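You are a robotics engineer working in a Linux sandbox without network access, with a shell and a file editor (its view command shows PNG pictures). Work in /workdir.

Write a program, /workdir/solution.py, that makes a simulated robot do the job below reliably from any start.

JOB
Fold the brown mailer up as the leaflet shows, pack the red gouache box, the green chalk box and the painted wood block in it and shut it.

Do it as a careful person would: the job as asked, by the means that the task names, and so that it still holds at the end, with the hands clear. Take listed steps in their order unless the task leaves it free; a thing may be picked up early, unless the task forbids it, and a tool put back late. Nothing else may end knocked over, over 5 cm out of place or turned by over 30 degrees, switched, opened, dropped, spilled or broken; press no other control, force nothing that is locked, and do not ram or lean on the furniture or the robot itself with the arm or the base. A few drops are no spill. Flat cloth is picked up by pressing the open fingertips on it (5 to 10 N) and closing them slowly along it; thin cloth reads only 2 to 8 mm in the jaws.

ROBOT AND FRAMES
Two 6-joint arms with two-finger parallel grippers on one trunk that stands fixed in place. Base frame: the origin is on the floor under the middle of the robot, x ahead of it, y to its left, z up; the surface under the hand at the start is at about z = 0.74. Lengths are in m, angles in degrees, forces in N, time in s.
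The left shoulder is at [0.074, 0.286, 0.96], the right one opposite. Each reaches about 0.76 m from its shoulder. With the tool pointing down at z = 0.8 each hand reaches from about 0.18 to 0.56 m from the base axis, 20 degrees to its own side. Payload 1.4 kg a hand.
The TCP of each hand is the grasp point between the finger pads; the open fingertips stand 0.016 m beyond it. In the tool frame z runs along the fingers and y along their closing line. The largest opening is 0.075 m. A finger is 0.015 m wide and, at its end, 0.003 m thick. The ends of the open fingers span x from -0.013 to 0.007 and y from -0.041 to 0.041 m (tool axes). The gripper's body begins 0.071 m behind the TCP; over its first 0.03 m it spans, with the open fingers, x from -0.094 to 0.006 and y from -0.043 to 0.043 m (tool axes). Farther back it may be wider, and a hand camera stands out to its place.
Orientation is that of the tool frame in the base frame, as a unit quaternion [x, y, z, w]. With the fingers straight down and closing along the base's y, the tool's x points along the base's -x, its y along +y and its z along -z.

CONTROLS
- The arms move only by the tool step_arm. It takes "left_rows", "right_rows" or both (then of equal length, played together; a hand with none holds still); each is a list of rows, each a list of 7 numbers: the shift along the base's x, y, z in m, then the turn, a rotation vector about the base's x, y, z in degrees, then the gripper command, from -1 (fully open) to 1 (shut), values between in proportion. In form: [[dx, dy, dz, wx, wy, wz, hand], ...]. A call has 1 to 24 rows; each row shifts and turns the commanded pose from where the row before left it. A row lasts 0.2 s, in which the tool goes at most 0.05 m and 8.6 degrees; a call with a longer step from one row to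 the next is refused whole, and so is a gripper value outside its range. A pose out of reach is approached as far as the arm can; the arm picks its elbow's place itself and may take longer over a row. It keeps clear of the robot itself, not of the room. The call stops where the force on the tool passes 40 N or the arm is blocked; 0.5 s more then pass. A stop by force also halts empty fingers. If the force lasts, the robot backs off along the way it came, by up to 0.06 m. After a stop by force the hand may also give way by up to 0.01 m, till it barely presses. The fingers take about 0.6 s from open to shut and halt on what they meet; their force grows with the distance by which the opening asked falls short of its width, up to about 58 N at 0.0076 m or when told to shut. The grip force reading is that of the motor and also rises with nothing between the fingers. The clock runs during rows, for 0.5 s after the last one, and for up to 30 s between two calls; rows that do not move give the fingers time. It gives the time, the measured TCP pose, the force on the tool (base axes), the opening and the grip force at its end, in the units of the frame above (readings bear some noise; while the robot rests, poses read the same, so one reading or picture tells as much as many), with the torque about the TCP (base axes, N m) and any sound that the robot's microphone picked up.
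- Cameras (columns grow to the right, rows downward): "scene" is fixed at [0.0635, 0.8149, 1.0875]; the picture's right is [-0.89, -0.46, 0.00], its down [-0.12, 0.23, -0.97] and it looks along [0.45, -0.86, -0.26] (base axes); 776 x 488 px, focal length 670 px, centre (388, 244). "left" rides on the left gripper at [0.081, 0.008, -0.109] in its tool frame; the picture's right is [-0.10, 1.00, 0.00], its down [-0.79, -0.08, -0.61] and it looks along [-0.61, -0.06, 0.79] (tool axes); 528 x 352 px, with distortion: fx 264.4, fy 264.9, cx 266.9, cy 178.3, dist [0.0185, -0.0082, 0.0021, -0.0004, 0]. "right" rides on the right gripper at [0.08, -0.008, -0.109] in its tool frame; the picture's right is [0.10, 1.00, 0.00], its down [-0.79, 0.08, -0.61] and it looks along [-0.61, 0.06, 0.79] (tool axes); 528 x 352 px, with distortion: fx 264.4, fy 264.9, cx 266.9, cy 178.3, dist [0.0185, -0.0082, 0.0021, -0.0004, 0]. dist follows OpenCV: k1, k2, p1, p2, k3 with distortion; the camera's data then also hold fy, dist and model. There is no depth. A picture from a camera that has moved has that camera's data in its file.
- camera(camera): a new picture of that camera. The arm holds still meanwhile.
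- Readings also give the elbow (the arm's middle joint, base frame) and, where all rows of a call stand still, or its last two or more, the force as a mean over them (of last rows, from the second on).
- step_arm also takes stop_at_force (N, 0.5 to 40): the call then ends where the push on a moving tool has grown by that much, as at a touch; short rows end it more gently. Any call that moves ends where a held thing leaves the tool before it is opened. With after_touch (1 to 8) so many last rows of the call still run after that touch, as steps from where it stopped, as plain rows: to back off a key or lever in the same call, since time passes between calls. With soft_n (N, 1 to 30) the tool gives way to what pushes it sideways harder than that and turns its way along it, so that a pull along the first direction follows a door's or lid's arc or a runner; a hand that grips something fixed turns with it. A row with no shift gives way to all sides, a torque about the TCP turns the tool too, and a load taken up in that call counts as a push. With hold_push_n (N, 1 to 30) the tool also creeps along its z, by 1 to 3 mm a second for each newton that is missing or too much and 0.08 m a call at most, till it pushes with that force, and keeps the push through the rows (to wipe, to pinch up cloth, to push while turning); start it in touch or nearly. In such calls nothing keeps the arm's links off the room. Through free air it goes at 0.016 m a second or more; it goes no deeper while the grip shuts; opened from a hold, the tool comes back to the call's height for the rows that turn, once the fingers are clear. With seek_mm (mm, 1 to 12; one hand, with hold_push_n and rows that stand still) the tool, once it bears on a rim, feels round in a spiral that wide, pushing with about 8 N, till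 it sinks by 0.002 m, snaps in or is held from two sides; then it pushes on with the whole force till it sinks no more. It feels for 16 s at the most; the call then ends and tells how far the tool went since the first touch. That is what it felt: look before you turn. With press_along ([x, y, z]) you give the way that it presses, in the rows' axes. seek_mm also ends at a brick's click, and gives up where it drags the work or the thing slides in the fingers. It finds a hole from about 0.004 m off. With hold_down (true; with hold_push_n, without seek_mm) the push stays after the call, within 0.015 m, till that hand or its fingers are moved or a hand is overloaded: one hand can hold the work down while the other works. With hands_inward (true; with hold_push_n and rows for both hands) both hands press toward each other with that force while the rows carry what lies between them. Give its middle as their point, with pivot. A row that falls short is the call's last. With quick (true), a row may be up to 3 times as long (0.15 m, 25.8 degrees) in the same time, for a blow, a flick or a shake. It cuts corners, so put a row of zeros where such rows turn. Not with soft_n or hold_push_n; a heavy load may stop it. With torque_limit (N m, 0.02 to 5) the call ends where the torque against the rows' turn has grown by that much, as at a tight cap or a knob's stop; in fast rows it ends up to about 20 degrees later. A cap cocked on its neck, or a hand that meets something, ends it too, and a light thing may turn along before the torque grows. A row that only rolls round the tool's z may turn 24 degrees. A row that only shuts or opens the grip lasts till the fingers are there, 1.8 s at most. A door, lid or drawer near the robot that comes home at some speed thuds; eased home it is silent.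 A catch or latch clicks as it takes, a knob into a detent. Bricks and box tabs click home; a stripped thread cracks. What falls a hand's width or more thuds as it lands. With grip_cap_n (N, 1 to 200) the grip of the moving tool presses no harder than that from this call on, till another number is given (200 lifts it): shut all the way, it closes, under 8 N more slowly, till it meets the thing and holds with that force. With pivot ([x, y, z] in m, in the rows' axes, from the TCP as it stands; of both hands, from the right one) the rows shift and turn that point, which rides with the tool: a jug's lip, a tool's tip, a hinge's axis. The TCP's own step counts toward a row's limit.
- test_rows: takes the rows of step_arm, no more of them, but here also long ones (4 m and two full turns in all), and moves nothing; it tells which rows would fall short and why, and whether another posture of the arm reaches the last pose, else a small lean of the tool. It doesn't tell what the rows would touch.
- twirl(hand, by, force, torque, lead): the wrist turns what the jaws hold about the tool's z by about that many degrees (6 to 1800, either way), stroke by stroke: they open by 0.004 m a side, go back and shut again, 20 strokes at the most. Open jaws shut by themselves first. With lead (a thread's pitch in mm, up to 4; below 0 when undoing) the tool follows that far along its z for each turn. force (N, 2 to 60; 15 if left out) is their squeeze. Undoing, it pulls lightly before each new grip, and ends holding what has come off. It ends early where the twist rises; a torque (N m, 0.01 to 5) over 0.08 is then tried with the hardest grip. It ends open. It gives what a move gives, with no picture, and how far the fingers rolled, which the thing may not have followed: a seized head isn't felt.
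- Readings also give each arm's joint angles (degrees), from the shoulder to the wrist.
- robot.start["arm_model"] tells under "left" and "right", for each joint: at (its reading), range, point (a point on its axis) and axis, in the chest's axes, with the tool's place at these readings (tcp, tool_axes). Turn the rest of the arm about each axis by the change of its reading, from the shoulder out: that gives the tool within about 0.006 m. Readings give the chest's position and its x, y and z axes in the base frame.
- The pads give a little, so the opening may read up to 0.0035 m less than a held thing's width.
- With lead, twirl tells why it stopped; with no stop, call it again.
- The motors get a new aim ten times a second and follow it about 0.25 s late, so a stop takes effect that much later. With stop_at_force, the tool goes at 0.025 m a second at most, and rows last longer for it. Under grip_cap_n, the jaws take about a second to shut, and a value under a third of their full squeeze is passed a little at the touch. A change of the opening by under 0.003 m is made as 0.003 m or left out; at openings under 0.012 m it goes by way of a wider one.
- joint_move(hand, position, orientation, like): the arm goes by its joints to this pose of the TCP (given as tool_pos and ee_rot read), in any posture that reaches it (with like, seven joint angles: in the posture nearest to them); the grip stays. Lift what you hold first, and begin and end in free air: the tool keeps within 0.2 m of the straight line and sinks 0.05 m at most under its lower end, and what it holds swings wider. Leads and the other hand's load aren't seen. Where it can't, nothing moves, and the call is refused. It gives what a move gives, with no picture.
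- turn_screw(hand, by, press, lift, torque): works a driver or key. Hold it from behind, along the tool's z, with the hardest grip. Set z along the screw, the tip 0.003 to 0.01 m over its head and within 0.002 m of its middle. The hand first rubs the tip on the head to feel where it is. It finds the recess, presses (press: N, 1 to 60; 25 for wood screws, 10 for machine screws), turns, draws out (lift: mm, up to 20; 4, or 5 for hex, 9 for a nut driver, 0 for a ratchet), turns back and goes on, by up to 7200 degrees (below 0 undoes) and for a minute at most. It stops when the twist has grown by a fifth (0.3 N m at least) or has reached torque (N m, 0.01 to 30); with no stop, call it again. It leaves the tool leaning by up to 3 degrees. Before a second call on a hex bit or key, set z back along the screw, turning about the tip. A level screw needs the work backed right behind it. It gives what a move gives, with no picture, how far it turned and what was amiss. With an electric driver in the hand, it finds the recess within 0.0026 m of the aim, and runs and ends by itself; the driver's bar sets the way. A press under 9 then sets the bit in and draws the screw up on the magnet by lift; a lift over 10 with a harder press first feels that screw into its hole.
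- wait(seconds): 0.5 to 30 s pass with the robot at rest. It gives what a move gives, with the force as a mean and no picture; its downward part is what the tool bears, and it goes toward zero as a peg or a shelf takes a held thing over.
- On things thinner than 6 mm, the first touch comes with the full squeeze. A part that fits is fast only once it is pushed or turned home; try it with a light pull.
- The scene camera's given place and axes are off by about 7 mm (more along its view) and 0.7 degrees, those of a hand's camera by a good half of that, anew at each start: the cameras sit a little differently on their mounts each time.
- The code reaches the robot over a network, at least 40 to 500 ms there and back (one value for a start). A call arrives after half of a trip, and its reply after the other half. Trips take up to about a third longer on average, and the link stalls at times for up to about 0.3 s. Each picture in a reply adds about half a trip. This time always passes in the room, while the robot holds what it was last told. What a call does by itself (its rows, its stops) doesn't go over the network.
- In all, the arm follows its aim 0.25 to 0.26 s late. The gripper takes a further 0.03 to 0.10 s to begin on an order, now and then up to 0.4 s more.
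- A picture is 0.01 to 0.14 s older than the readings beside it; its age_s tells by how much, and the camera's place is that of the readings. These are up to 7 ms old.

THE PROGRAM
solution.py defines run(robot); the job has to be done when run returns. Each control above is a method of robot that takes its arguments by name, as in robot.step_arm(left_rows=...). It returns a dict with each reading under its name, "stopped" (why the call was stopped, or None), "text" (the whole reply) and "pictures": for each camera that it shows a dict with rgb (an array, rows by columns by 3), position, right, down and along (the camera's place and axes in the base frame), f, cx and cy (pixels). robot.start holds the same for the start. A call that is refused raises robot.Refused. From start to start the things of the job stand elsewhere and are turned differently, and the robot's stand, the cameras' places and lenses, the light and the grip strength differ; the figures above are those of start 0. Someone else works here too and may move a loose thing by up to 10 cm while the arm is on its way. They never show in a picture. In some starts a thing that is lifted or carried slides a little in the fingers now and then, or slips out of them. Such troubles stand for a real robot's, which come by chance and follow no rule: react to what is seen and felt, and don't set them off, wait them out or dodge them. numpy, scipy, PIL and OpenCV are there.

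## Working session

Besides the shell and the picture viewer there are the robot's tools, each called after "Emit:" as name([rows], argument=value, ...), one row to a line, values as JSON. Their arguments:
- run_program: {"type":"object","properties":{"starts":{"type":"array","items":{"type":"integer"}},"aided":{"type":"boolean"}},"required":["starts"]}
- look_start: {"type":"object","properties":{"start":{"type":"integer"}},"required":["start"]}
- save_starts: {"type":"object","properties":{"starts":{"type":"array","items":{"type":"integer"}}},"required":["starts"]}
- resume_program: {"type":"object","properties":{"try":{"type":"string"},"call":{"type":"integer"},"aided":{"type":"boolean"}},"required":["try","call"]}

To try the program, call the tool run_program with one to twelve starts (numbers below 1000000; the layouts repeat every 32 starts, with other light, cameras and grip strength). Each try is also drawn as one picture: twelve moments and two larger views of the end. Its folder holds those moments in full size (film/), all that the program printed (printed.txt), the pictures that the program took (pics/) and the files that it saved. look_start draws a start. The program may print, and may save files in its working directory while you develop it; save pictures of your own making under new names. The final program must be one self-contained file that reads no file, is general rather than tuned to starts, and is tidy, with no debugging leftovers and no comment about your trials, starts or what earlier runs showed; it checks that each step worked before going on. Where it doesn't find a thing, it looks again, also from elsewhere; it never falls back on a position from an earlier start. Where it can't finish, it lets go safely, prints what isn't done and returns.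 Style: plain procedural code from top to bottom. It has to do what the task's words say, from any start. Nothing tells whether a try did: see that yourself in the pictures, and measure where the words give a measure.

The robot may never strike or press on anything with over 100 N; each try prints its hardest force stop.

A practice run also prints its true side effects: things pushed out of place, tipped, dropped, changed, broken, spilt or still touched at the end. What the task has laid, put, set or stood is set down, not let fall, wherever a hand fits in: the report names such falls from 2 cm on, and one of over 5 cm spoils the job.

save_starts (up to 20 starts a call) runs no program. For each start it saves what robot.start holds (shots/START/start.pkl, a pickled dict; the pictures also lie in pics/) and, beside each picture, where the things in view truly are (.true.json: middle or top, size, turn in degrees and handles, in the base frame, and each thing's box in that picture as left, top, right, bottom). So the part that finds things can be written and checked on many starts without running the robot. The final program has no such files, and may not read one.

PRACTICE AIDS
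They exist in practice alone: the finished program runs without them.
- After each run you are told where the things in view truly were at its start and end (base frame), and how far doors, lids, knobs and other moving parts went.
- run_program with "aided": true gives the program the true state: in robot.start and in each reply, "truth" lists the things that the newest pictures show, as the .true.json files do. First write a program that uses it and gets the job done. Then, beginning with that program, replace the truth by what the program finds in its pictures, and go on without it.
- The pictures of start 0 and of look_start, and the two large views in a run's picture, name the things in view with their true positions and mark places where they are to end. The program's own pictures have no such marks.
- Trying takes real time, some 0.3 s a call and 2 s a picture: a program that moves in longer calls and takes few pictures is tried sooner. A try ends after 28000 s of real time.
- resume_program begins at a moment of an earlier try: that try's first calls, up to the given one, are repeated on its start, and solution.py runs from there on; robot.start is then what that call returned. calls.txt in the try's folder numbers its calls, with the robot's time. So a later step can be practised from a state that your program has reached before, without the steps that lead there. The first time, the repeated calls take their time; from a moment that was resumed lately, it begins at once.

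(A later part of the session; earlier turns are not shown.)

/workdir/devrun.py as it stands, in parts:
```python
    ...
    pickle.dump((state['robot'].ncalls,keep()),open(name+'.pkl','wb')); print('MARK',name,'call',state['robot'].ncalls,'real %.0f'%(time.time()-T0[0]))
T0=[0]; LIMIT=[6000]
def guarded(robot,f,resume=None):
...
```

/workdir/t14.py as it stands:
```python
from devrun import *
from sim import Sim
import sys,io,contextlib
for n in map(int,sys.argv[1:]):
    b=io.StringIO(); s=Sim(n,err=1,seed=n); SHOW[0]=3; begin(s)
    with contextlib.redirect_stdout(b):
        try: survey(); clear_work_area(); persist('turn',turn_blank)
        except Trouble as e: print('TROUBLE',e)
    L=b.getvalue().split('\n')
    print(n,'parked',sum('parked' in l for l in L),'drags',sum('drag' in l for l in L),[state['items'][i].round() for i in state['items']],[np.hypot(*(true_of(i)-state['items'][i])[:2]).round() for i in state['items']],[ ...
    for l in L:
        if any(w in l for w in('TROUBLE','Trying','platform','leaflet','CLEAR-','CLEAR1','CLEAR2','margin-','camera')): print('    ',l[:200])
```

```bash
cd /workdir; cat steps.py | tail -n +381
```

```text
    need(pinching(hand, 1), 'the fingers missed the tuck')
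    move(hand, *[holding_tuck(*shape) for shape in np.linspace((0, 42), (85, 72), 17)[1:]])
    note('up', hand)
    pause(2)
    move(hand, *[holding_tuck(*shape, pull=1) for shape in np.linspace((85, 72), (45, 52), 7)[1:]], holding_tuck(45, 52, 40, pull=0, rows=4), holding_tuck(45, 52, 40, 45, 0))
    note('let go', hand)


def fold_back_wall():
    hand = state['lid_hand']
    angle = state['folds'].get('back', 0) > 10 and look_at_walls()[1]
    if angle > 70:
        return True
    state['folds'].update(back=81, tuck=8)
    if angle < 10:
        pull_lid_up(hand)
    else:
        move(-hand, *hold(-hand, 0, 25, 55, force=18, over=90))
    move(hand, key(hand, 10, 325, 150, 45), key(hand, 10, 310, 36, 60), key(hand, 10, 200, 24, 62), on_wall(hand, 35, 62, step=12))
    note('under', hand)
    overfold_wall(hand, 45, (62, 40))
    move(hand, key(hand, 10, 190, 60, 40), key(hand, 0, 280, 120, 30))
    move(-hand, key(-hand, 0, 25, CARD + 3, 55, rows=3), key(-hand, 0, 120, 70, 55))
    note('free', hand)


def over_lid(hand):
    """The way of the hand on the lid's side over the standing lid to the middle of the box."""
    return [key(hand, 0, 240, 270, 25, 35), key(hand, 0, 0, 275, 10, 38), key(hand, 0, -25, 200, 0, 30)]


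def fold_front_wall():
    hand = -state['lid_hand']
    if state['folds']['front'] > 70 and look_at_walls()[0] > 70:
        return True
    state['folds']['front'] = 81
    move(hand, key(hand, 20, 240, 90, 40))
    move(-hand, *over_lid(-hand), key(-hand, -20, -20, 40, 0, 30), *hold(-hand, -20, 20, 0, 30, over=30))
    note('hold', -hand)
    move(hand, key(hand, 20, 150, 60, 45), key(hand, 20, 145, 25, 45), key(hand, 20, 140, 8, 45), on_wall(hand, 10, 45, 58, rows=2))
    overfold_wall(hand, 25, (48, 48))
    move(hand, key(hand, 10, 130, 110, 30), key(hand, 0, 260, 130, 30))
    move(-hand, *rise(-hand, 30), key(-hand, -20, -20, 60, 0, 30), *over_lid(-hand)[::-1])
    note('free', hand)


def turn_box():
    """Takes the front wall and turns the box so that the lid is at the far side."""
    hand = state['lid_hand']
    if abs(wrap(state['box'][2] + 90)) < 45:
        look_at_box(['front', 'back'])
        return True
    grip = lambda up, gap, out=-58, **more: key(hand, -35, out, up, 0, 20, gap=gap, **more)
    move_both({hand: over_lid(hand), -hand: [key(-hand, 0, 330, 150, 20)]})
    move(hand, grip(110, 0, -20), grip(110, 70, -52), grip(42, 70, -52), grip(42, 0, -56, rows=5), dict(rows=4), grip_cap_n=25)
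    note('grip', hand)
    need(pinching(hand, 1), 'the fingers missed the front wall')
    first, aim = state['box'], state[hand]['aim']
    change = np.r_[[392, 0] - first[:2], wrap(-90 - first[2])]
    middle = np.r_[first[:2], 0]
    move(hand, *[dict(at=middle + np.r_[t * change[:2], 0] + rot_z(t * change[2]) @ (aim['at'] - middle), rot=rot_z(t * change[2]) @ aim['rot'])
                 for t in np.linspace(0, 1, 21)[1:]])
    state['box'] = first + change
    move(hand, dict(gap=40, rows=4), *rise(hand, 130))
    note('turned', hand)


def on_ear(end, angle, wall, up, reach=38):
    """A point just outside the ear of the back wall (end 1) or of the front wall (end -1): ahead, out, up."""
    inward = reach * sin(angle) - 4 * cos(angle)
    return end * (56.5 + up * cos(wall) - inward * sin(wall)), 87.4 + reach * cos(angle) + 4 * sin(angle), 1.5 + up * sin(wall) + inward * cos(wall)


def sweep_back_ear(hand):
    def sweeping(a):
        tip = on_ear(1, a, np.interp(a, [90, 168], [86, 60]), 30, np.interp(a, [70, 120], [30, 35]))
        return key(hand, *tip, np.interp(a, [70, 130], [62, 46]), np.interp(a, [20, 120], [-13, 35]), np.interp(a, [60, 130], [0, 35]))

    move(hand, key(hand, 20, 220, 80, 50, 10), key(hand, 95, 190, 35, 62, -10), key(hand, 95, 121, 30, 62, -10, step=15))
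    for part in np.split(np.linspace(0, 158, 21), 3):
        move(hand, *map(sweeping, part))
        note('sweep', hand)
    settle(hand)
    pause(3)
    note('dwelt', hand)
    move(hand, *map(sweeping, (145, 130, 110, 90)), key(hand, 5, 150, 55, 50, 25, 10))
    note('free', hand)


def erect_back_wall(hand):
    on_wing = lambda ahead, out=115, **more: key(hand, ahead, out, 112, 58, 12, **more)
    move(hand, key(hand, 40, 230, 110, 50, 10), on_wing(150, 190), on_wing(150), on_wing(60, step=10), dict(rows=3))
    move(hand, on_wing(100, step=8), on_wing(100, 200), aside(hand))
    note('erect', hand)


def pinch_front_ear(hand):
    """One finger sweeps the ear round, then both pinch it against the wall."""
    def far_finger(ahead, out, up, gap, pitch=0, spin=-90, **more):
        return key(hand, ahead, out, up, 47, pitch, spin, gap, finger=1, **more)

    sweeping = lambda a: far_finger(*on_ear(-1, a, 88, 28), np.interp(a, [65, 95], [0, 64]), np.interp(a, [30, 85], [22, 0]), np.interp(a, [55, 85], [-112, -90]))
    move(hand, far_finger(0, 190, 70, 0, 0), far_finger(-65, 165, 35, 0, 5, -100), far_finger(-88, 150, 30, 0, 10, -112), far_finger(-88, 128, 28, 0, 15, -112, step=15),
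         *map(sweeping, np.linspace(0, 60, 7)))
    note('sweep', hand)
    move(hand, *map(sweeping, np.linspace(70, 115, 6)))
    note('sweep', hand)
    move(hand, far_finger(-30, 60, 22, 40, rows=3), far_finger(-50, 56, 22, 10, rows=4), dict(rows=6), grip_cap_n=25)
    note('over', hand)
    move(hand, far_finger(-25, 70, 22, 50, rows=4), far_finger(-22, 100, 22, 54, rows=3), far_finger(-22, 150, 70, 54))
    note('free', hand)


def fold_ears(hand):
    folds, front, back = state['folds'], ('front ear', -hand), ('back ear', -hand)
    if back in folds:
        look_at_box(['front', 'back', front, back])
        folds = state['folds']
    if min(folds.get(front, 0), folds.get(back, 0)) > 65:
        return True
    inside = lambda ahead, up, out=52, **more: key(-hand, ahead, out, up, 10, 30, -25, **more)
    move_both({-hand: [inside(-30, 105), *hold(-hand, 3, 52, 10, 30, -25, over=60)], hand: [key(hand, -20, 190, 120, 30, 20)]})
    note('hold', -hand)
    if folds.get(back, 0) <= 65:
        folds[back] = 86
        sweep_back_ear(hand)
    if folds.get(front, 0) <= 65:
        folds[front] = 86
        pinch_front_ear(hand)
    erect_back_wall(hand)
    move(-hand, inside(3, 10, rows=2), inside(0, 60), inside(-30, 105, 60), aside(-hand))


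def bearing(hand, ahead, top, gap, pitch=47, force=0, drag=0, out=87.4, share=1, lean=0, **more):
    """Fingers astride a side of the box; ahead, out and top are the place of the palm's edge."""
    return key(hand, *([ahead, out, top] - tool_axes(hand, lean, pitch) @ PALM * [1, hand, 1]), lean, pitch,
               gap=gap, push=(drag, 0, -force), contact=share * PALM, **more)


def hold_astride(hand):
    k = lambda up, **more: key(hand, 0, 84, up, 3, 30, gap=50, **more)
    return [key(hand, -25, 87, 105, 3, 32, gap=50), k(65), k(25), k(12, rows=2), k(CARD, step=3), k(CARD, push=(0, 0, -15), rows=3)]


def draw_ears_down(hand):
    """Stands both walls upright: the palm drags the front ear along, then the fingers draw the back ear down."""
    move(hand, dict(push=np.zeros(3), rows=2), bearing(hand, -61, 86, 34, 42), bearing(hand, -61, 82, 28, 53), bearing(hand, -61, 73, 28, 53, step=3),
         bearing(hand, -61, 73, 28, 53, 3, rows=2))
    move(hand, bearing(hand, -46, 70, 28, 53, 4, 1, step=4))
    note('drag', hand)
    move(hand, bearing(hand, -46, 70, 0, 53, 4, rows=3), dict(rows=4), grip_cap_n=14)
    move(hand, bearing(hand, -46, 69, 0, 41, 16, share=0.6, rows=6), dict(rows=2))
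    note('stroke', hand)


def astride(hand, outer, inner, ahead=0, pitch=32, **more):
    """outer, inner: the tips of the two fingers at a side wall, as out and up."""
    (out, up), (across, higher) = np.add(outer, inner) / 2, np.subtract(inner, outer)
    return key(hand, ahead, out, up, np.degrees(np.arctan2(higher, -across)), pitch, gap=np.hypot(across, higher), **more)


def scoop_side(hand):
    scooping = lambda angle: key(hand, -10, 90.7 + 108 * cos(angle), 1.5 + 108 * sin(angle), 48, 15 + angle / 6, gap=np.clip(angle - 35, 0, 52), finger=-1)
    move(hand, key(hand, -10, 275, 45, 48, 15), key(hand, -10, 270, 25, 48, 15, rows=4), key(hand, -10, 250, 12, 48, 15, rows=3), dict(scooping(6), step=12),
         *map(scooping, range(10, 86, 5)), astride(hand, (99, 58), (62, 102), rows=3))
    note('in', hand)


def gather_side(hand):
    """Takes up a side that has been rolled before and has sprung half open."""
    move(hand, astride(hand, (215, 90), (170, 140), -10, 25), astride(hand, (175, 25), (140, 90), -10, 25, step=15), astride(hand, (130, 40), (95, 105), -5, 28, step=8),
         astride(hand, (99, 52), (60, 105), step=8))
    note('gather', hand)


def press_crest(hand):
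    """The palm bears on the crest of the rolled side while the fingers knead it, till the tabs click into their slots."""
    crest = lambda top, gap, force=0, out=87, **more: bearing(hand, -40, top, gap, 47, force, out=out, **more)
    state['clicks'] = 0
    move(hand, astride(hand, (95, 36), (66, 36), 28, 47, rows=3), crest(82, 24, out=84, rows=3), crest(76, 24, 5, 84, rows=3), crest(75, 24, 12, 86, rows=2), grip_cap_n=50)
    for _ in range(4):
        for squeeze, keys in [(50, [crest(75, 0, 14, 89, rows=4), dict(rows=2)]),
                              (4, [crest(74, 0, 14, 90, rows=3), crest(72, 0, 28, 92, rows=4), crest(72, 0, 28, 88, lean=-7, rows=5), dict(rows=3)]),
                              (50, [crest(72, 18, 28, 92, rows=4), dict(rows=2)]),
                              (50, [crest(72, 0, 24, lean=-3, rows=4), dict(rows=2)]),
                              (12, [crest(72, 0, 28, 82, lean=-8, rows=5), dict(rows=3)]),
                              (50, [crest(72, 20, 24, 78, lean=-7, rows=6), dict(rows=2)])]:
            move(hand, *keys, grip_cap_n=squeeze)
            note('crest', hand)
            if state['clicks'] > 1:
                return True
    return state['clicks'] > 0


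def leave_side(hand):
    move(hand, dict(push=np.zeros(3), gap=max(26, state[hand]['aim']['gap']), rows=5), key(hand, 5, 87.3, 70, 0, 40, gap=32), key(hand, -25, 87.3, 105, 0, 35, gap=32), aside(hand))


def fold_side(hand):
    outer, top, inner = [(name, -hand) for name in ('outer', 'top', 'inner')]
    look_at_box([outer, inner] if inner in state['folds'] else ['front', 'back'])
    if state['folds'].get(outer, 0) > 80:
        return True
    move_both({-hand: hold_astride(-hand), hand: [key(hand, -29, 220, 120, 15, 20, gap=60)]})
    note('hold', -hand)
    if state['folds'].get(outer, 0) > 25:
        gather_side(hand)
    else:
        if state['folds'].get(inner, 0) < 15:
            state['folds'][inner] = 25
            lift_edge(hand, -29, 165, 72.5, 18, (48, 75))
        scoop_side(hand)
    state['folds'].update({outer: 50, top: 30, inner: 73})
    move(hand, astride(hand, (99, 52), (48, 86), 5, 35, rows=3))
    note('level', hand)
    if state['folds'].get(('outer', hand), 0) < 80:
        draw_ears_down(-hand)
    move(hand, astride(hand, (99, 48), (46, 62), 15, 40, rows=3), astride(hand, (98, 42), (50, 46), 26, 46, rows=3))
    note('rolled', hand)
    if press_crest(hand):
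        state['folds'].update(dict.fromkeys([outer, top, inner, 'front', 'back'], 90))
    leave_side(hand)
    leave_side(-hand)
    note('left', 2)


def look_into_box(hand, item, floor):
    """Tells whether the item lies in the box."""
    move(hand, key(hand, -30, 60, 170, 15, 10, -80, OPEN))
    picture = take_picture(hand)
    score, pose = search_item(item, picture, state['box'], 45, floor)
    note('inbox', hand); state['packed'](item, score, pose, picture)
    move(hand, aside(hand))
    return score > 0.5


def pack(item, floor):
    """Lays the item in the middle of the box, on what lies there already."""
    look_at_box([], [(-70, 150, 170, 10, 15, -50)])
    hand, heading, pitch = pick_up(item)
    if pitch != PACKING_PITCH:
        put_aside(item, hand, heading, pitch)
        return False
    carrying = lambda ahead, out, up, **pace: key(hand, ahead, out, up, 0, PACKING_PITCH, **pace)
    move(hand, dict(rot=carrying(0, 0, 0)['rot']), carrying(-25, 190, 35, step=25), carrying(-25, 165, 97), carrying(-25, 0, 97, step=25), carrying(0, 0, 92))
    note('carry', hand)
    if holding(hand, item):
        move(hand, carrying(0, 0, floor + 22, step=15), carrying(0, 0, floor + 5, step=3), dict(rows=2))
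        note('down', hand)
    move(hand, dict(gap=ITEMS[item][1] + 24), dict(rows=2), key(hand, -5, 0, 100, 0, PACKING_PITCH, gap=OPEN))
    return look_into_box(hand, item, floor)


def on_lid(lid, tuck, reach, off):
    """Ahead and up of a point off the outside of the tuck (reach from its crease) or of the lid (reach below 0)."""
    slope = lid + tuck * (reach > 0)
    return np.array([56.5 - 109.6 * sin(lid) - reach * sin(slope) + off * cos(slope), 70.7 + 109.6 * cos(lid) + reach * cos(slope) + off * sin(slope)])


def clamp_lid(hand):
    """The fingers reach over the flat wing and pinch the edge of the lid."""
    at_lid = lambda out, gap, **more: key(hand, 55, out, 125 + (out - 68) / 3, 72, 3, -90, gap, **more)
    move(hand, key(hand, 20, 210, 150, 50, 15, -55, 60), at_lid(170, 66), at_lid(68, 66, step=20), at_lid(68, 0, rows=6), dict(rows=2), grip_cap_n=30)
    note('clamp', hand)


def fold_tuck(hand):
    def sweeping(tuck, out=45, reach=42):
        ahead, up = on_lid(0, tuck, reach, 7.5)
        return key(hand, ahead, out, up, 70, np.interp(tuck, [0, 70], [26, 10]), -90, tilt=np.interp(tuck, [0, 140], [-45, 20]))

    move(hand, key(hand, 40, 190, 190, 55, 15, -50), sweeping(-30, 130), sweeping(-30), *map(sweeping, np.linspace(-20, 60, 9)))
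    note('sweep', hand)
    move(hand, *map(sweeping, np.linspace(70, 138, 8)))
    note('swept', hand)
    pause(4)
    move(hand, *map(sweeping, np.linspace(125, 55, 6)), sweeping(55, 130))
    note('free', hand)


def at_wing(hand, angle, gap, reach=42, **more):
    """The nearer fingertip on the outside of the wing as it stands at this angle."""
    return key(hand, 55 - reach * sin(angle) + 3 * cos(angle), 79.7 + reach * cos(angle) + 2 * sin(angle), 112, 76, 3, -90, gap, finger=-1, **more)


def fold_wing(hand):
    """Sweeps the wing round and ends pinching it against the lid, which also holds the lid."""
    move(hand, dict(at=place(hand, 45, 185, 150)), at_wing(hand, -25, 0, 105), at_wing(hand, -50, 0, 55),
         *[at_wing(hand, a, np.interp(a, [45, 85, 125], [0, 66, 58])) for a in np.linspace(-35, 125, 17)])
    note('sweep', hand)
    move(hand, at_wing(hand, 178, 0, 23, rows=8), dict(rows=3), grip_cap_n=20)
    note('pinch', hand)


def leave_wing(hand):
    return [at_wing(hand, 125, 58, rows=6), at_wing(hand, 85, 62, rows=4), key(hand, 20, 170, 130, 70, 8, -80, 60), key(hand, -20, 230, 150, 40, 15, -55)]


def look_at_lid():
    return look_at_box(['lid', 'tuck'], [(-10, 230, 210, 15, 0, -85, OPEN), (-70, 230, 210, 15, 15, -50, OPEN)])


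def fold_lid_flaps():
    look_at_box([])
    clamp_lid(-1)
    fold_tuck(1)
    fold_wing(1)
    move(-1, *let_go(-1, 40, 100))
    fold_wing(-1)
    pause(5)
    move_both({hand: leave_wing(hand) for hand in HANDS})
    note('left', 2)
    state['folds'].update({'tuck': 80, ('wing', 1): 95, ('wing', -1): 95})
    return True


def shut_lid(hand):
    def around_tuck(lid, tuck, above=0, **pace):
        """One fingertip on the lid and one on the tuck, at the same distance from their crease."""
        tilt = lid + tuck / 2 - 90
        on_top, on_tuck = on_lid(lid, tuck, -36, 1.5), on_lid(lid, tuck, 36, 1.5)
        ahead, up = (on_top + on_tuck) / 2 + (6 + above) * np.array([-sin(tilt), cos(tilt)])
        return key(hand, ahead, 52, up, 70, 7, -90, min(np.linalg.norm(on_top - on_tuck) + above, OPEN), tilt=tilt, **pace)

    def on_top(lid, tilt=8, gap=OPEN, **more):
        ahead, up = on_lid(lid, 0, -36, 1.5) + 6 * np.array([-sin(tilt), cos(tilt)])
        return key(hand, ahead, 52, up, 70, 7, -90, gap, finger=1, tilt=tilt, **more)

    first = look_at_lid()[0]
    if first > 72:
        return True
    first = np.clip(first, 0, 45)
    state['folds'].update(lid=90, tuck=90)
    move(hand, key(hand, 40 - first, 170, 220, 55, 15, -50, 60), around_tuck(first, 85, 45), around_tuck(first, 85, 10, step=12), around_tuck(first + 2, 95, rows=4),
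         around_tuck(max(first, 10), 122, rows=6), grip_cap_n=6)
    note('V', hand)
    for lids in [(15, 20, 25, 30, 35, 40, 44, 48), (52, 55), (58, 60, 62, 64, 66)]:
        move(hand, *[around_tuck(lid, 122) for lid in lids if lid > first])
        note('L%d' % lids[-1], hand)
    move(hand, on_top(71, 22, 42, rows=5), on_top(75, gap=56, rows=5), on_top(78, rows=4))
    note('open', hand)
    move(hand, *map(on_top, range(81, 91, 3)), on_top(90, push=(0, 0, -7), rows=3))
    note('down', hand)
    pause(5)
    move(hand, on_top(90, rows=2), on_top(70, rows=4), key(hand, -30, 170, 130, 50, 15, -50))
    note('free', hand)


def jobs():
    floors = CARD + np.cumsum([0] + [height for _, _, height, _ in ITEMS.values()])
    return [('turn', 'turning the blank', turn_blank), ('edge', "lifting the front wall's edge", start_front_wall), ('back', 'folding the back wall', fold_back_wall),
            ('front', 'folding the front wall', fold_front_wall), ('box', 'turning the box', turn_box),
            *[('ears%+d' % hand, 'folding the %s ears' % HANDS[hand], fold_ears, hand) for hand in HANDS],
            *[('side%+d' % hand, 'locking the %s side' % HANDS[hand], fold_side, hand) for hand in HANDS],
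            *[(item[:3], 'packing the ' + item, pack, item, floor) for item, floor in zip(ITEMS, floors)],
            ('flaps', 'folding the wings and the tuck', fold_lid_flaps), ('shut', 'shutting the lid', shut_lid, -1)]
```

```bash
cd /workdir; cat vision.py; cat /tmp/a.txt
```

```text
import cv2
from scipy.ndimage import map_coordinates
from scipy.optimize import least_squares
from motion import *

CARD = 3.0
BACKLASH = np.array([0.15, 0.07, 0, 0.1, 0.1, 0.15])
FINGER = np.array([(6.5, 6.5, -9), (6.5, 3.0, 16), (6.5, 0.5, 16), (-5, 0.5, 16), (-19, 1.1, 4)])
# length, width, height, and the share of the top that shows the item's main colour
ITEMS = {'red gouache box': (78, 46, 17, 0.72), 'green chalk box': (72, 42, 16, 0.5), 'painted wood block': (66, 50, 16, 0.9)}
MAP_CORNER, MAP_CELL, MAP_SIZE = np.array([0.0, -700]), 3.0, (300, 500)


def mirrored(half):
    return half + [(-u, v) for u, v in half[::-1]]


def mailer_panels():
    """name: parent, a point of the crease, its axis, outline. In the flat blank u runs along the front wall and v towards the lid."""
    panels = {'base': (None, (0, 0), (1, 0), mirrored([(90.7, -56.5), (90.7, 56.5)])),
              'front': ('base', (0, -56.5), (-1, 0), mirrored([(88.5, -125.2), (88.5, -56.5)])),
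              'back': ('base', (0, 56.5), (1, 0), mirrored([(88.5, 56.5), (88.5, 125.7)])),
              'lid': ('back', (0, 125.7), (1, 0), mirrored([(81, 125.7), (81, 235.3)])),
              'tuck': ('lid', (0, 235.3), (1, 0), mirrored([(77, 235.3), (77, 277), (74.5, 288), (66, 296), (55, 299)]))}
    ear = [(87.4, 60), (141, 61), (141, 107), (118, 121), (87.4, 123)]
    for side in (1, -1):
        for name, parent, crease, outline in [
                ('front ear', 'front', 87.4, [(u, -v) for u, v in ear]), ('back ear', 'back', 87.4, ear),
                ('outer', 'base', 90.7, [(90.7, -57.7), (159.8, -57.7), (159.8, 57.7), (90.7, 57.7)]),
                ('top', ('outer', side), 159.8, [(159.8, -57.7), (166.7, -53.5), (166.7, 53.5), (159.8, 57.7)]),
                ('inner', ('top', side), 166.7, [(166.7, -53.5), (235, -50.6), (235, -40), (237.5, -38), (237.5, -20), (235, -18),
                                                 (235, 18), (237.5, 20), (237.5, 38), (235, 40), (235, 50.6), (166.7, 53.5)]),
                ('wing', 'lid', 79.7, [(79.7, 128), (99.5, 132.7), (109, 138.3), (118.3, 146.2), (130.4, 159.3), (142, 175.5), (142, 208), (79.7, 230)])]:
            panels[name, side] = (parent, (side * crease, 0), (0, -side), [(side * u, v) for u, v in outline])
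    return panels


def along_edges(corners, spacing, shortest=0):
    points, directions = [], []
    for a, b in zip(corners, corners[1:]):
        length = np.linalg.norm(b - a)
        if length > shortest:
            count = max(1, int(length / spacing))
            points += [a + (b - a) * (i + 0.5) / count for i in range(count)]
            directions += [(b - a) / length] * count
    return np.array(points), np.array(directions)


def panel_edges():
    """For points along all panel edges: the panel's number, the point, the edge's direction and the way out of the panel."""
    parts = []
    for i, corners in enumerate(CORNERS):
        points, directions = along_edges(np.vstack([corners, corners[:1]]), 5, shortest=10)
        outward = np.cross(directions, [0, 0, 1])
        outward *= np.sign(((points - corners.mean(0)) * outward).sum())
        parts.append((np.full(len(points), i), points, directions, outward))
    return [np.concatenate(part) for part in zip(*parts)]


PANELS = mailer_panels()
CORNERS = [np.c_[outline, np.zeros(len(outline))] for *_, outline in PANELS.values()]
EDGES = panel_edges()


def panel_frames(pose, folds):
    """Rotations and shifts that take each panel from the flat blank to its place in the room."""
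    frames = {None: (rot_z(pose[2]), np.array([pose[0], pose[1], TABLE + CARD / 2]))}
    for name, (parent, point, axis, _) in PANELS.items():
        rot, shift = frames[parent]
        folded = rot @ turn_matrix(np.multiply([*axis, 0], folds[name])) if folds.get(name) else rot
        frames[name] = folded, shift + (rot - folded) @ [*point, 0]
    return [np.array(part[1:]) for part in zip(*frames.values())]


def placed(frames, panel, points):
    return np.einsum('nij,nj->ni', frames[0][panel], points) + frames[1][panel]


def given_camera(shot):
    return 1000 * np.array(shot['position']), turn_matrix(turn_vector(np.array([shot['right'], shot['down'], shot['along']]).T))


def start_arm(hand):
    pos, rot = read_pose(hand)
    eye, axes = given_camera(state['reply']['pictures'][HANDS[hand]])
    mount = rot.T @ (eye - pos), rot.T @ axes
    state[hand] = dict(offsets=np.zeros(6), shift=np.zeros(3), mount=mount, given_mount=mount)
    start_from_readings(hand)


def picture_from(hand, shot):
    arm = state[hand]
    eye, axes = given_camera(shot)
    rot = axes @ arm['given_mount'][1].T
    joints = inverse(hand, eye - rot @ arm['given_mount'][0], rot)[0] - BACKLASH * arm['heading']
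    rgb = cv2.GaussianBlur(shot['rgb'].astype(np.float32), (0, 0), 0.7)
    warmth = (rgb[..., 0] - rgb[..., 1]) / (rgb.sum(2) + 20)
    blueness = (rgb[..., 2] - rgb[..., 1]) / (rgb.sum(2) + 20)
    if 'table_colour' not in arm:
        lit = rgb.mean(2) > 70
        green = lit & (warmth + blueness < np.percentile((warmth + blueness)[lit], 8) + 0.04)
        arm['table_colour'] = np.median(warmth[green]), np.median(blueness[green])
    return dict(hand=hand, joints=joints, gap=read_gap(hand), rgb=rgb,
                warmth=(warmth - arm['table_colour'][0]) / 0.105, blueness=(blueness - arm['table_colour'][1]) / 0.105,
                lens=(shot['f'], shot.get('fy', shot['f']), shot['cx'], shot['cy'], *shot.get('dist', [0] * 5)))


def take_picture(hand):
    return picture_from(hand, state['robot'].camera(camera=HANDS[hand])['pictures'][HANDS[hand]])


def mounted(mount, change):
    return mount[0] + change[3:6], turn_matrix(change[:3]) @ mount[1]


def camera_of(picture, arm=None):
    arm = arm or state[picture['hand']]
    pos, rot = forward(picture['hand'], picture['joints'] + arm['offsets'])
    return pos + arm['shift'] + rot @ arm['mount'][0], rot @ arm['mount'][1], picture['lens']


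def project(camera, points):
    pos, axes, (fx, fy, cx, cy, k1, k2, p1, p2, _) = camera
    local = (points - pos) @ axes
    depth = np.maximum(local[..., 2], 1)
    x, y = local[..., 0] / depth, local[..., 1] / depth
    r = np.minimum(x * x + y * y, 2.5)
    bend = 1 + k1 * r + k2 * r * r
    x, y = x * bend + 2 * p1 * x * y + p2 * (r + 2 * x * x), y * bend + p1 * (r + 2 * y * y) + 2 * p2 * x * y
    return np.stack([fx * x + cx, fy * y + cy], -1)


def sample(image, pixels):
    return map_coordinates(image, [pixels[..., 1], pixels[..., 0]], order=1, cval=np.nan)


def across(camera, points, directions, outward):
    """Pixels of points on edges, and there the picture's unit normals to the edges."""
    pixels = project(camera, points)
    normals = (project(camera, points + directions) - pixels)[:, ::-1] * [1, -1]
    normals /= np.linalg.norm(normals, axis=1, keepdims=True) + 1e-9
    return pixels, normals * np.sign(((project(camera, points + outward) - pixels) * normals).sum(1, keepdims=True))


def profiles(image, pixels, normals, reach):
    return sample(image, pixels[:, None] + np.arange(-reach - 3, reach + 3.1, 0.5)[:, None] * normals[:, None])


def steepest(values, allowed, reach):
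    """Place and height of the steepest allowed rise in each profile."""
    rise = np.nan_to_num(values[:, 8:-4] - values[:, 4:-8])
    best = (rise * allowed).argmax(1).clip(1, rise.shape[1] - 2)
    rows = np.arange(len(best))
    a, b, c = rise[rows, best - 1], rise[rows, best], rise[rows, best + 1]
    return (best + np.clip((c - a) / (2 * (2 * b - a - c) + 1e-9), -1, 1)) / 2 - reach, b * allowed[rows, best]


def misses(camera, points, pixels, normals):
    return ((project(camera, points) - pixels) * normals).sum(1)


def find_finger_edges(picture, mount, reach):
    parts = []
    for side in (1, -1):
        points, directions = along_edges((FINGER + [0, picture['gap'] / 2, 0]) * [1, side, 1], 2.5)
        parts.append((points, directions, (points - [0, side * (picture['gap'] / 2 + 3), -15]) / 20))
    points, directions, outward = [np.vstack(part) for part in zip(*parts)]
    pixels, normals = across((*mount, picture['lens']), points, directions, outward)
    values = profiles(picture['rgb'].mean(2), pixels, normals, reach)
    shift, height = steepest(values, (values[:, :-12] < 85) & (values[:, 12:] > 1.6 * values[:, :-12]), reach)
    return points[height > 15], (pixels + shift[:, None] * normals)[height > 15], normals[height > 15]


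def silhouette(camera, frames, shape):
    mask = np.zeros(shape, np.uint8)
    for corners, rot, shift in zip(CORNERS, *frames):
        slab = np.vstack([corners + [0, 0, CARD / 2], corners - [0, 0, CARD / 2]]) @ rot.T + shift
        cv2.fillConvexPoly(mask, cv2.convexHull(np.int32(8 * project(camera, slab).clip(-3000, 3000))), 1, shift=3)
    return mask


def find_outline(picture, camera, frames, reach):
    """Where the mailer's outline really stands out against the table: panel, point on it, pixel, normal."""
    panel, points, directions, outward = EDGES
    turned = (frames[0], 0 * frames[1])
    directions, outward = placed(turned, panel, directions), placed(turned, panel, outward)
    middle = placed(frames, panel, points)
    pixels, normals = across(camera, middle, directions, outward)
    face = np.sign(((project(camera, middle + frames[0][panel, :, 2]) - pixels) * normals).sum(1))
    points = points + np.outer(face, [0, 0, CARD / 2])
    pixels = project(camera, placed(frames, panel, points))
    covered = silhouette(camera, frames, picture['warmth'].shape).astype(np.float32)
    clear = sample(covered, pixels + 2.5 * normals) + sample(covered, pixels + 5 * normals) < 0.1
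    values = -profiles(picture['warmth'], pixels[clear], normals[clear], reach)
    shift, height = steepest(values, (values[:, :-12] < -0.65) & (values[:, 12:] > -0.35), reach)
    found = np.flatnonzero(clear)[height > 0.3]
    return panel[found], points[found], pixels[found] + shift[height > 0.3, None] * normals[found], normals[found]


def map_points(up=0):
    cells = np.moveaxis(np.indices(MAP_SIZE), 0, -1) * MAP_CELL + MAP_CORNER
    return np.dstack([cells, np.full(MAP_SIZE, TABLE + up)])


def map_mask(polygons):
    mask = np.zeros(MAP_SIZE, np.uint8)
    for corners in polygons:
        cv2.fillPoly(mask, [np.int32(8 * (corners[:, :2] - MAP_CORNER)[:, ::-1] / MAP_CELL)], 1, shift=3)
    return mask


def footprint(pose, folds={}):
    return map_mask([corners @ rot.T + shift for corners, rot, shift in zip(CORNERS, *panel_frames(pose, folds))])


def search_blank(picture):
    """Best match of the flat blank in one picture: score (1 is perfect) and pose."""
    pixels = project(camera_of(picture), map_points())
    warmth, light = sample(picture['warmth'], pixels), sample(picture['rgb'].mean(2), pixels)
    seen = np.float32(1.0 * ((abs(warmth - 1) < 0.45) & (light > 55)) - ((warmth < 0.3) & (light > 55)))
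    half, middle, best = 110, np.array(MAP_SIZE) // 2, (-1, None)
    seen = np.pad(seen, half)
    for yaw in range(-180, 180, 4):
        inside = footprint([*(MAP_CORNER + middle * MAP_CELL), yaw])[middle[0] - half:middle[0] + half + 1, middle[1] - half:middle[1] + half + 1]
        inner, rim = inside - cv2.erode(inside, np.ones((17, 17))), cv2.dilate(inside, np.ones((17, 17))) - inside
        template = np.float32(inner / inner.sum() + inside / inside.sum() - 2.0 * rim / rim.sum()) / 4
        _, score, _, (j, i) = cv2.minMaxLoc(cv2.matchTemplate(seen, template, cv2.TM_CCORR))
        if score > best[0]:
            best = score, np.array([*(MAP_CORNER + MAP_CELL * np.array([i, j])), yaw])
    return best


def calibrate(views, pose):
    """Fits both arms' joint offsets and places, their cameras' mounts and the blank's pose. views: a picture and a first guess of the pose in it."""
    def arms_of(x):
        return {hand: dict(offsets=own[:6], shift=own[12:], mount=mounted(state[hand]['given_mount'], own[6:12]))
                for hand, own in zip(HANDS, np.split(x[3:], 2))}

    def residuals(x):
        frames, arms, parts = panel_frames(x[:3], {}), arms_of(x), [x[3:] / np.tile(np.repeat([3, 3.5, 0.3, 3.5, 8], 3), 2)]
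        for picture, (panel, points, *found), fingers in zip(pictures, outlines, finger_edges):
            arm = arms[picture['hand']]
            parts.append(0.3 * misses(camera_of(picture, arm), placed(frames, panel, points), *found))
            parts.append(0.5 * misses((*arm['mount'], picture['lens']), *fingers))
        for picture in pictures[-2:]:
            arm = arms[picture['hand']]
            parts.append((forward(picture['hand'], picture['joints'] + arm['offsets'])[0] + arm['shift'] - forward(picture['hand'], picture['joints'])[0]) / 8)
        return np.concatenate(parts)

    x = np.r_[pose, np.zeros(30)]
    for reach, count in [(14, 2), (9, 2), (16, None), (9, None), (5, None), (3, None)]:
        pictures, arms = [picture for picture, _ in views[:count]], arms_of(x)
        outlines = [find_outline(picture, camera_of(picture, arms[picture['hand']]), panel_frames(guess if reach == 14 else x[:3], {}), reach)
                    for picture, guess in views[:count]]
        finger_edges = [find_finger_edges(picture, arms[picture['hand']]['mount'], reach) for picture in pictures]
        x = least_squares(residuals, x, loss='soft_l1', f_scale=max(reach / 8, 0.6), ftol=1e-4, x_scale='jac').x
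    for hand, arm in arms_of(x).items():
        state[hand].update(arm)
    frames = panel_frames(x[:3], {})
    return x, [misses(camera_of(picture), placed(frames, panel, points), *found) for picture, (panel, points, *found) in zip(pictures, outlines)]


def fit_mailer(pictures, pose, folds, loose={}, reaches=(16, 9, 5, 3), doubt=(15, 15, 5)):
    """Refines the pose and the loose creases (name: doubt in degrees). Also gives the number of outline points that agree."""
    first = np.r_[pose, [folds.get(name, 0) for name in loose]]
    cameras = [camera_of(picture) for picture in pictures]
    frames_of = lambda x: panel_frames(x[:3], {**folds, **dict(zip(loose, x[3:]))})

    def residuals(x):
        frames = frames_of(x)
        errors = [0.3 * misses(camera, placed(frames, panel, points), *found) for camera, (panel, points, *found) in zip(cameras, outlines)]
        return np.concatenate([(x - first) / np.r_[doubt, list(loose.values())], *errors])

    x = first
    for reach in reaches:
        outlines = [find_outline(picture, camera, frames_of(x), reach) for picture, camera in zip(pictures, cameras)]
        fit = least_squares(residuals, x, loss='soft_l1', f_scale=max(reach / 16, 0.4), ftol=1e-4)
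        x = fit.x
    return x[:3], {**folds, **dict(zip(loose, x[3:]))}, int((abs(fit.fun[len(x):]) < 0.75).sum())


def card_coloured(picture):
    return (abs(picture['warmth'] - 1.15) < 0.55) & (picture['blueness'] < -0.22) & (picture['rgb'].mean(2) > 30)


def bare_table(picture):
    return (abs(picture['warmth']) < 0.4) & (abs(picture['blueness']) < 0.3) & (picture['rgb'].mean(2) > 45)


def search_mailer(pictures, pose, folds, loose):
    """Coarse match of the mailer's silhouette, by its pose and the loose creases, starting from what is expected."""
    views = [(camera_of(picture), np.float32(card_coloured(picture)) - bare_table(picture)) for picture in pictures]
    expected = x = np.r_[[folds.get(name, 0) for name in loose], pose]

    def match(x):
        frames = panel_frames(x[-3:], {**folds, **dict(zip(loose, x))})
        return sum(seen[silhouette(camera, frames, seen.shape) > 0].sum() for camera, seen in views) - 3 * abs(x - expected).sum()

    for step in (24, 12, 12, 6, 3):
        for i, way in enumerate(np.diag([1] * len(loose) + [1, 1, 0.3])):
            trials = x + np.outer(step * np.arange(-4, 5), way)
            x = max((trial for trial in trials if i >= len(loose) or -15 < trial[i] < 125), key=match, default=x)
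    return x[-3:], {**folds, **dict(zip(loose, x))}


def table_seen(pictures):
    """Map of the places at which some picture shows the bare table."""
    seen = np.zeros(MAP_SIZE, bool)
    for picture in pictures:
        seen |= sample(np.float32(bare_table(picture)), project(camera_of(picture), map_points())) > 0.9
    return seen


def looks_like(item, picture):
    warmth, blueness, light = picture['warmth'], picture['blueness'], picture['rgb'].mean(2)
    if item == 'red gouache box':
        return (warmth > 2) & (blueness > -0.5) & (light > 25)
    if item == 'green chalk box':
        return (warmth < -0.6) & (blueness < 0.6) & (blueness > -0.8) & (light > 20)
    return (blueness > 0.3) & (blueness < 1.4) & (warmth < 0.9) & (light > 0.8 * np.median(light[bare_table(picture)]))


def search_item(item, picture, near, radius, floor=0):
    """Best match of an item's top around a place, if it lies this high above the table: score (1 is usual) and pose."""
    length, width, height, coloured = ITEMS[item]
    grid = lambda half: np.moveaxis(np.indices((2 * half + 1,) * 2) - half, 0, -1) * MAP_CELL
    cells = grid(int(radius / MAP_CELL) + 25) + near[:2]
    pixels = project(camera_of(picture), np.insert(cells, 2, TABLE + floor + height, axis=2))
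    alike = np.nan_to_num(sample(np.float32(looks_like(item, picture)), pixels))
    foreign = alike + np.nan_to_num(sample(np.float32(~bare_table(picture)), pixels), nan=1) * (0 if floor else 0.5)
    best = -1, None
    for yaw in range(0, 180, 6):
        outside = (abs(grid(25) @ rot_z(yaw)[:2, :2]) - [length / 2, width / 2]).max(2)
        inside, rim = np.float32((outside < 0) * (1 + (outside > -9))), np.float32((outside > 3) & (outside < 27))
        scores = cv2.matchTemplate(alike, inside / inside.sum(), cv2.TM_CCORR) - cv2.matchTemplate(foreign, rim / rim.sum(), cv2.TM_CCORR)
        _, score, _, (j, i) = cv2.minMaxLoc(scores / coloured)
        if score > best[0]:
            best = score, np.r_[cells[i + 25, j + 25], yaw]
    return best


def fit_item(item, picture, pose, floor=0):
    """Refines an item's pose on its outline. Also gives the share of the outline that agrees."""
    length, width, height, _ = ITEMS[item]
    corners = np.array([(1, 1, 0), (-1, 1, 0), (-1, -1, 0), (1, -1, 0), (1, 1, 0)]) * [length / 2, width / 2, 0]
    points, directions = along_edges(corners, 4)
    outward = np.cross(directions, [0, 0, 1])
    camera, colour = camera_of(picture), np.log(picture['rgb'] + 30)
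    lying = lambda pose, points: points @ rot_z(pose[2]).T + [*pose[:2], TABLE + floor]
    points[:, 2] = height * (((camera[0] - lying(pose, points)) * (outward @ rot_z(pose[2]).T)).sum(1) < 0)
    for reach in (9, 5, 3):
        pixels, normals = across(camera, lying(pose, points), directions @ rot_z(pose[2]).T, outward @ rot_z(pose[2]).T)
        values = np.stack([profiles(colour[..., i], pixels, normals, reach) for i in range(3)], -1)
        values = values - values[:, -1:]
        values = -np.minimum(np.linalg.norm(values - 0.7 * values.mean(2, keepdims=True), axis=2), 0.4)
        shift, rise = steepest(values, values[:, 12:] > -0.08, reach)
        found = rise > 0.04
        target = (pixels + shift[:, None] * normals)[found], normals[found]
        fit = least_squares(lambda x: np.r_[(x - pose) / 15, misses(camera, lying(x, points[found]), *target)], pose, loss='cauchy', f_scale=reach / 4)
        pose = fit.x
    return pose, (abs(fit.fun[3:]) < 2).sum() / len(points)
```

```bash
cd /workdir; pkill -f t14.py; sed -i 's/^T0=\[0\]; LIMIT=\[6000\]/T0=[0]; LIMIT=[7000]/' devrun.py
```

```text
(no output)
```

Emit:
run_program(starts=[0,1,2,3,4,5,6,7,8,9,10,11], aided=true)

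```text
start 0: the program ran to its end; ended at 342 s after 146 calls; force stops 0; side effects: none; picture: runs/050_start0/film.png
truly, at the start (base frame, m): brown mailer middle [0.508, -0.066, 0.741], turned 19.0 degrees; red gouache box middle [0.404, -0.341, 0.748], turned 2.0 degrees; brown mailer inside top [0.507, -0.062, 0.743], turned 19.0 degrees; green chalk box middle [0.543, -0.325, 0.748], turned -10.0 degrees; painted wood block middle [0.441, 0.316, 0.748], turned -42.0 degrees; brown mailer left inner wall middle [0.319, -0.132, 0.741], turned to 0.0 degrees (shut 90.0, open 0.0); brown mailer left wall top middle [0.354, -0.12, 0.741], turned to 0.0 degrees (shut 90.0, open 0.0); brown mailer left lid wing middle [0.349, 0.07, 0.741], turned to 0.0 degrees (shut 90.0, open 0.0); brown mailer left outer wall middle [0.389, -0.107, 0.741], turned to -0.0 degrees (shut 90.0, open 0.0); brown mailer left front ear middle [0.431, -0.188, 0.741], turned to -0.0 degrees (shut 90.0, open 0.0); brown mailer left back ear middle [0.372, -0.018, 0.741], turned to 0.0 degrees (shut 90.0, open 0.0); brown mailer lid middle [0.448, 0.104, 0.741], turned to -0.0 degrees (shut 90.0, open 0.0); brown mailer tuck flap middle [0.42, 0.185, 0.741], turned to -0.0 degrees (shut 90.0, open 0.0); brown mailer back wall middle [0.478, 0.02, 0.741], turned to -0.0 degrees (shut 90.0, open 0.0); brown mailer front wall middle [0.538, -0.152, 0.741], turned to 0.0 degrees (shut 90.0, open 0.0); brown mailer right lid wing middle [0.548, 0.139, 0.741], turned to 0.0 degrees (shut 90.0, open 0.0)
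truly, at the end (base frame, m): brown mailer middle [0.408, -0.049, 0.742], turned 0.0 degrees; red gouache box middle [0.403, -0.367, 0.748], turned 0.0 degrees; brown mailer inside top [0.408, -0.045, 0.743], turned 0.0 degrees; green chalk box middle [0.543, -0.325, 0.748], turned -10.0 degrees; painted wood block middle [0.414, 0.368, 0.748], turned 1.0 degrees; brown mailer tuck flap middle [0.409, 0.081, 0.938], turned to 6.6 degrees (shut 90.0, open 0.0); brown mailer left lid wing middle [0.304, 0.054, 0.857], turned to 0.0 degrees (shut 90.0, open 0.0); brown mailer left front ear middle [0.295, -0.111, 0.774], turned to -1.0 degrees (shut 90.0, open 0.0); brown mailer front wall middle [0.408, -0.112, 0.775], turned to 79.7 degrees (shut 90.0, open 0.0); brown mailer lid middle [0.409, 0.053, 0.857], turned to -0.0 degrees (shut 90.0, open 0.0); brown mailer right lid wing middle [0.514, 0.052, 0.857], turned to 1.3 degrees (shut 90.0, open 0.0); brown mailer right front ear middle [0.52, -0.112, 0.774], turned to -1.0 degrees (shut 90.0, open 0.0); brown mailer left back ear middle [0.296, 0.021, 0.772], turned to -1.3 degrees (shut 90.0, open 0.0); brown mailer back wall middle [0.409, 0.02, 0.774], turned to 68.4 degrees (shut 90.0, open 0.0); brown mailer left outer wall middle [0.283, -0.048, 0.741], turned to -0.0 degrees (shut 90.0, open 0.0); brown mailer left wall top middle [0.245, -0.048, 0.741], turned to 0.1 degrees (shut 90.0, open 0.0)
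truly, parts that move: brown mailer left inner wall turns from 90 (shut) to 0 (open) degrees: 0 at the start, 0 to 0 on the way, 0 at the end; brown mailer left wall top turns from 90 (shut) to 0 (open) degrees: 0 at the start, 0 to 0.1 on the way, 0.1 at the end; brown mailer left lid wing turns from 90 (shut) to 0 (open) degrees: 0 at the start, 0 to 0 on the way, 0 at the end; brown mailer left outer wall turns from 90 (shut) to 0 (open) degrees: -0 at the start, -0 to 0.3 on the way, -0 at the end; brown mailer left front ear turns from 90 (shut) to 0 (open) degrees: -0 at the start, -5 to 0.2 on the way, -1 at the end; brown mailer left back ear turns from 90 (shut) to 0 (open) degrees: 0 at the start, -1.8 to 0 on the way, -1.3 at the end; brown mailer lid turns from 90 (shut) to 0 (open) degrees: -0 at the start, -0 to 7.6 on the way, -0 at the end; brown mailer tuck flap turns from 90 (shut) to 0 (open) degrees: -0 at the start, -10.4 to 68.8 on the way, 6.6 at the end

start 1: the program ran to its end; ended at 573 s after 223 calls; force stops 0; side effects: none; picture: runs/050_start1/film.png
truly, at the start (base frame, m): brown mailer middle [0.453, 0.125, 0.741], turned -34.0 degrees; red gouache box middle [0.32, -0.252, 0.748], turned 90.0 degrees; brown mailer inside top [0.455, 0.128, 0.743], turned -34.0 degrees; green chalk box middle [0.551, -0.225, 0.748], turned 44.0 degrees; painted wood block middle [0.412, 0.461, 0.748], turned 126.0 degrees; brown mailer left outer wall middle [0.349, 0.194, 0.741], turned to -0.0 degrees (shut 90.0, open 0.0); brown mailer left wall top middle [0.317, 0.215, 0.741], turned to 0.0 degrees (shut 90.0, open 0.0); brown mailer left inner wall middle [0.286, 0.236, 0.741], turned to 0.0 degrees (shut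 90.0, open 0.0); brown mailer left back ear middle [0.409, 0.262, 0.741], turned to 0.0 degrees (shut 90.0, open 0.0); brown mailer left front ear middle [0.31, 0.112, 0.741], turned to -0.0 degrees (shut 90.0, open 0.0); brown mailer back wall middle [0.504, 0.201, 0.741], turned to -0.0 degrees (shut 90.0, open 0.0); brown mailer front wall middle [0.403, 0.049, 0.741], turned to 0.0 degrees (shut 90.0, open 0.0); brown mailer left lid wing middle [0.466, 0.333, 0.741], turned to 0.0 degrees (shut 90.0, open 0.0); brown mailer lid middle [0.553, 0.275, 0.741], turned to -0.0 degrees (shut 90.0, open 0.0); brown mailer right outer wall middle [0.558, 0.055, 0.741], turned to -0.0 degrees (shut 90.0, open 0.0); brown mailer right back ear middle [0.596, 0.137, 0.741], turned to 0.0 degrees (shut 90.0, open 0.0)
truly, at the end (base frame, m): brown mailer middle [0.391, -0.001, 0.741], turned -89.0 degrees; red gouache box middle [0.407, -0.369, 0.748], turned 0.0 degrees; brown mailer inside top [0.395, -0.001, 0.743], turned -89.0 degrees; green chalk box middle [0.498, -0.43, 0.748], turned 2.0 degrees; painted wood block middle [0.412, 0.461, 0.748], turned 126.0 degrees; brown mailer left front ear middle [0.339, 0.108, 0.776], turned to 29.6 degrees (shut 90.0, open 0.0); brown mailer left inner wall middle [0.389, 0.2, 0.742], turned to -0.0 degrees (shut 90.0, open 0.0); brown mailer right front ear middle [0.328, -0.114, 0.774], turned to -1.2 degrees (shut 90.0, open 0.0); brown mailer right inner wall middle [0.393, -0.201, 0.742], turned to -0.0 degrees (shut 90.0, open 0.0); brown mailer left wall top middle [0.389, 0.162, 0.742], turned to 0.1 degrees (shut 90.0, open 0.0); brown mailer right wall top middle [0.392, -0.164, 0.742], turned to -0.0 degrees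 (shut 90.0, open 0.0); brown mailer left lid wing middle [0.47, 0.105, 0.863], turned to 1.5 degrees (shut 90.0, open 0.0); brown mailer left outer wall middle [0.39, 0.125, 0.742], turned to 0.0 degrees (shut 90.0, open 0.0); brown mailer right lid wing middle [0.473, -0.105, 0.863], turned to -0.2 degrees (shut 90.0, open 0.0); brown mailer right outer wall middle [0.392, -0.126, 0.742], turned to 0.1 degrees (shut 90.0, open 0.0); brown mailer left back ear middle [0.429, 0.088, 0.779], turned to 88.0 degrees (shut 90.0, open 0.0)
truly, parts that move: brown mailer left outer wall turns from 90 (shut) to 0 (open) degrees: -0 at the start, -0 to 0.7 on the way, 0 at the end; brown mailer left wall top turns from 90 (shut) to 0 (open) degrees: 0 at the start, 0 to 0.2 on the way, 0.1 at the end; brown mailer left inner wall turns from 90 (shut) to 0 (open) degrees: 0 at the start, 0 to 0 on the way, -0 at the end; brown mailer left back ear turns from 90 (shut) to 0 (open) degrees: 0 at the start, -8.9 to 151.2 on the way, 88 at the end; brown mailer left front ear turns from 90 (shut) to 0 (open) degrees: -0 at the start, -2.4 to 70.9 on the way, 29.6 at the end; brown mailer back wall turns from 90 (shut) to 0 (open) degrees: -0 at the start, -0 to 139.3 on the way, 78.7 at the end; brown mailer front wall turns from 90 (shut) to 0 (open) degrees: 0 at the start, 0 to 135.8 on the way, 79 at the end; brown mailer left lid wing turns from 90 (shut) to 0 (open) degrees: 0 at the start, 0 to 2.8 on the way, 1.5 at the end

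start 2: the program ran to its end; ended at 377 s after 173 calls; force stops 0; side effects: none; picture: runs/050_start2/film.png
truly, at the start (base frame, m): brown mailer middle [0.364, -0.041, 0.741], turned -94.0 degrees; red gouache box middle [0.329, -0.324, 0.748], turned 178.0 degrees; brown mailer inside top [0.368, -0.041, 0.743], turned -94.0 degrees; green chalk box middle [0.488, -0.299, 0.748], turned 14.0 degrees; painted wood block middle [0.483, 0.386, 0.748], turned -164.0 degrees; brown mailer right wall top middle [0.352, -0.204, 0.741], turned to 0.0 degrees (shut 90.0, open 0.0); brown mailer right outer wall middle [0.355, -0.166, 0.741], turned to -0.0 degrees (shut 90.0, open 0.0); brown mailer left front ear middle [0.282, 0.078, 0.741], turned to -0.0 degrees (shut 90.0, open 0.0); brown mailer right inner wall middle [0.35, -0.241, 0.741], turned to 0.0 degrees (shut 90.0, open 0.0); brown mailer left outer wall middle [0.373, 0.084, 0.741], turned to -0.0 degrees (shut 90.0, open 0.0); brown mailer left wall top middle [0.375, 0.122, 0.741], turned to 0.0 degrees (shut 90.0, open 0.0); brown mailer left inner wall middle [0.378, 0.159, 0.741], turned to 0.0 degrees (shut 90.0, open 0.0); brown mailer right front ear middle [0.267, -0.147, 0.741], turned to -0.0 degrees (shut 90.0, open 0.0); brown mailer right back ear middle [0.445, -0.159, 0.741], turned to 0.0 degrees (shut 90.0, open 0.0); brown mailer front wall middle [0.273, -0.034, 0.741], turned to 0.0 degrees (shut 90.0, open 0.0); brown mailer left back ear middle [0.461, 0.065, 0.741], turned to 0.0 degrees (shut 90.0, open 0.0)
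truly, at the end (base frame, m): brown mailer middle [0.393, 0.078, 0.741], turned -178.0 degrees; red gouache box middle [0.407, -0.364, 0.748], turned -178.0 degrees; brown mailer inside top [0.393, 0.074, 0.743], turned -178.0 degrees; green chalk box middle [0.495, -0.428, 0.748], turned 3.0 degrees; painted wood block middle [0.483, 0.386, 0.748], turned -164.0 degrees; brown mailer front wall middle [0.39, 0.141, 0.775], turned to 79.2 degrees (shut 90.0, open 0.0); brown mailer tuck flap middle [0.398, -0.06, 0.934], turned to 6.5 degrees (shut 90.0, open 0.0); brown mailer right front ear middle [0.278, 0.137, 0.774], turned to -1.1 degrees (shut 90.0, open 0.0); brown mailer left front ear middle [0.503, 0.146, 0.774], turned to -1.1 degrees (shut 90.0, open 0.0); brown mailer right lid wing middle [0.292, -0.032, 0.855], turned to 0.0 degrees (shut 90.0, open 0.0); brown mailer lid middle [0.397, -0.028, 0.855], turned to -0.5 degrees (shut 90.0, open 0.0); brown mailer right outer wall middle [0.267, 0.073, 0.741], turned to -0.0 degrees (shut 90.0, open 0.0); brown mailer right wall top middle [0.23, 0.072, 0.741], turned to -0.0 degrees (shut 90.0, open 0.0); brown mailer left lid wing middle [0.502, -0.024, 0.855], turned to -0.1 degrees (shut 90.0, open 0.0); brown mailer back wall middle [0.396, 0.008, 0.773], turned to 66.4 degrees (shut 90.0, open 0.0); brown mailer left outer wall middle [0.518, 0.083, 0.742], turned to 0.0 degrees (shut 90.0, open 0.0)
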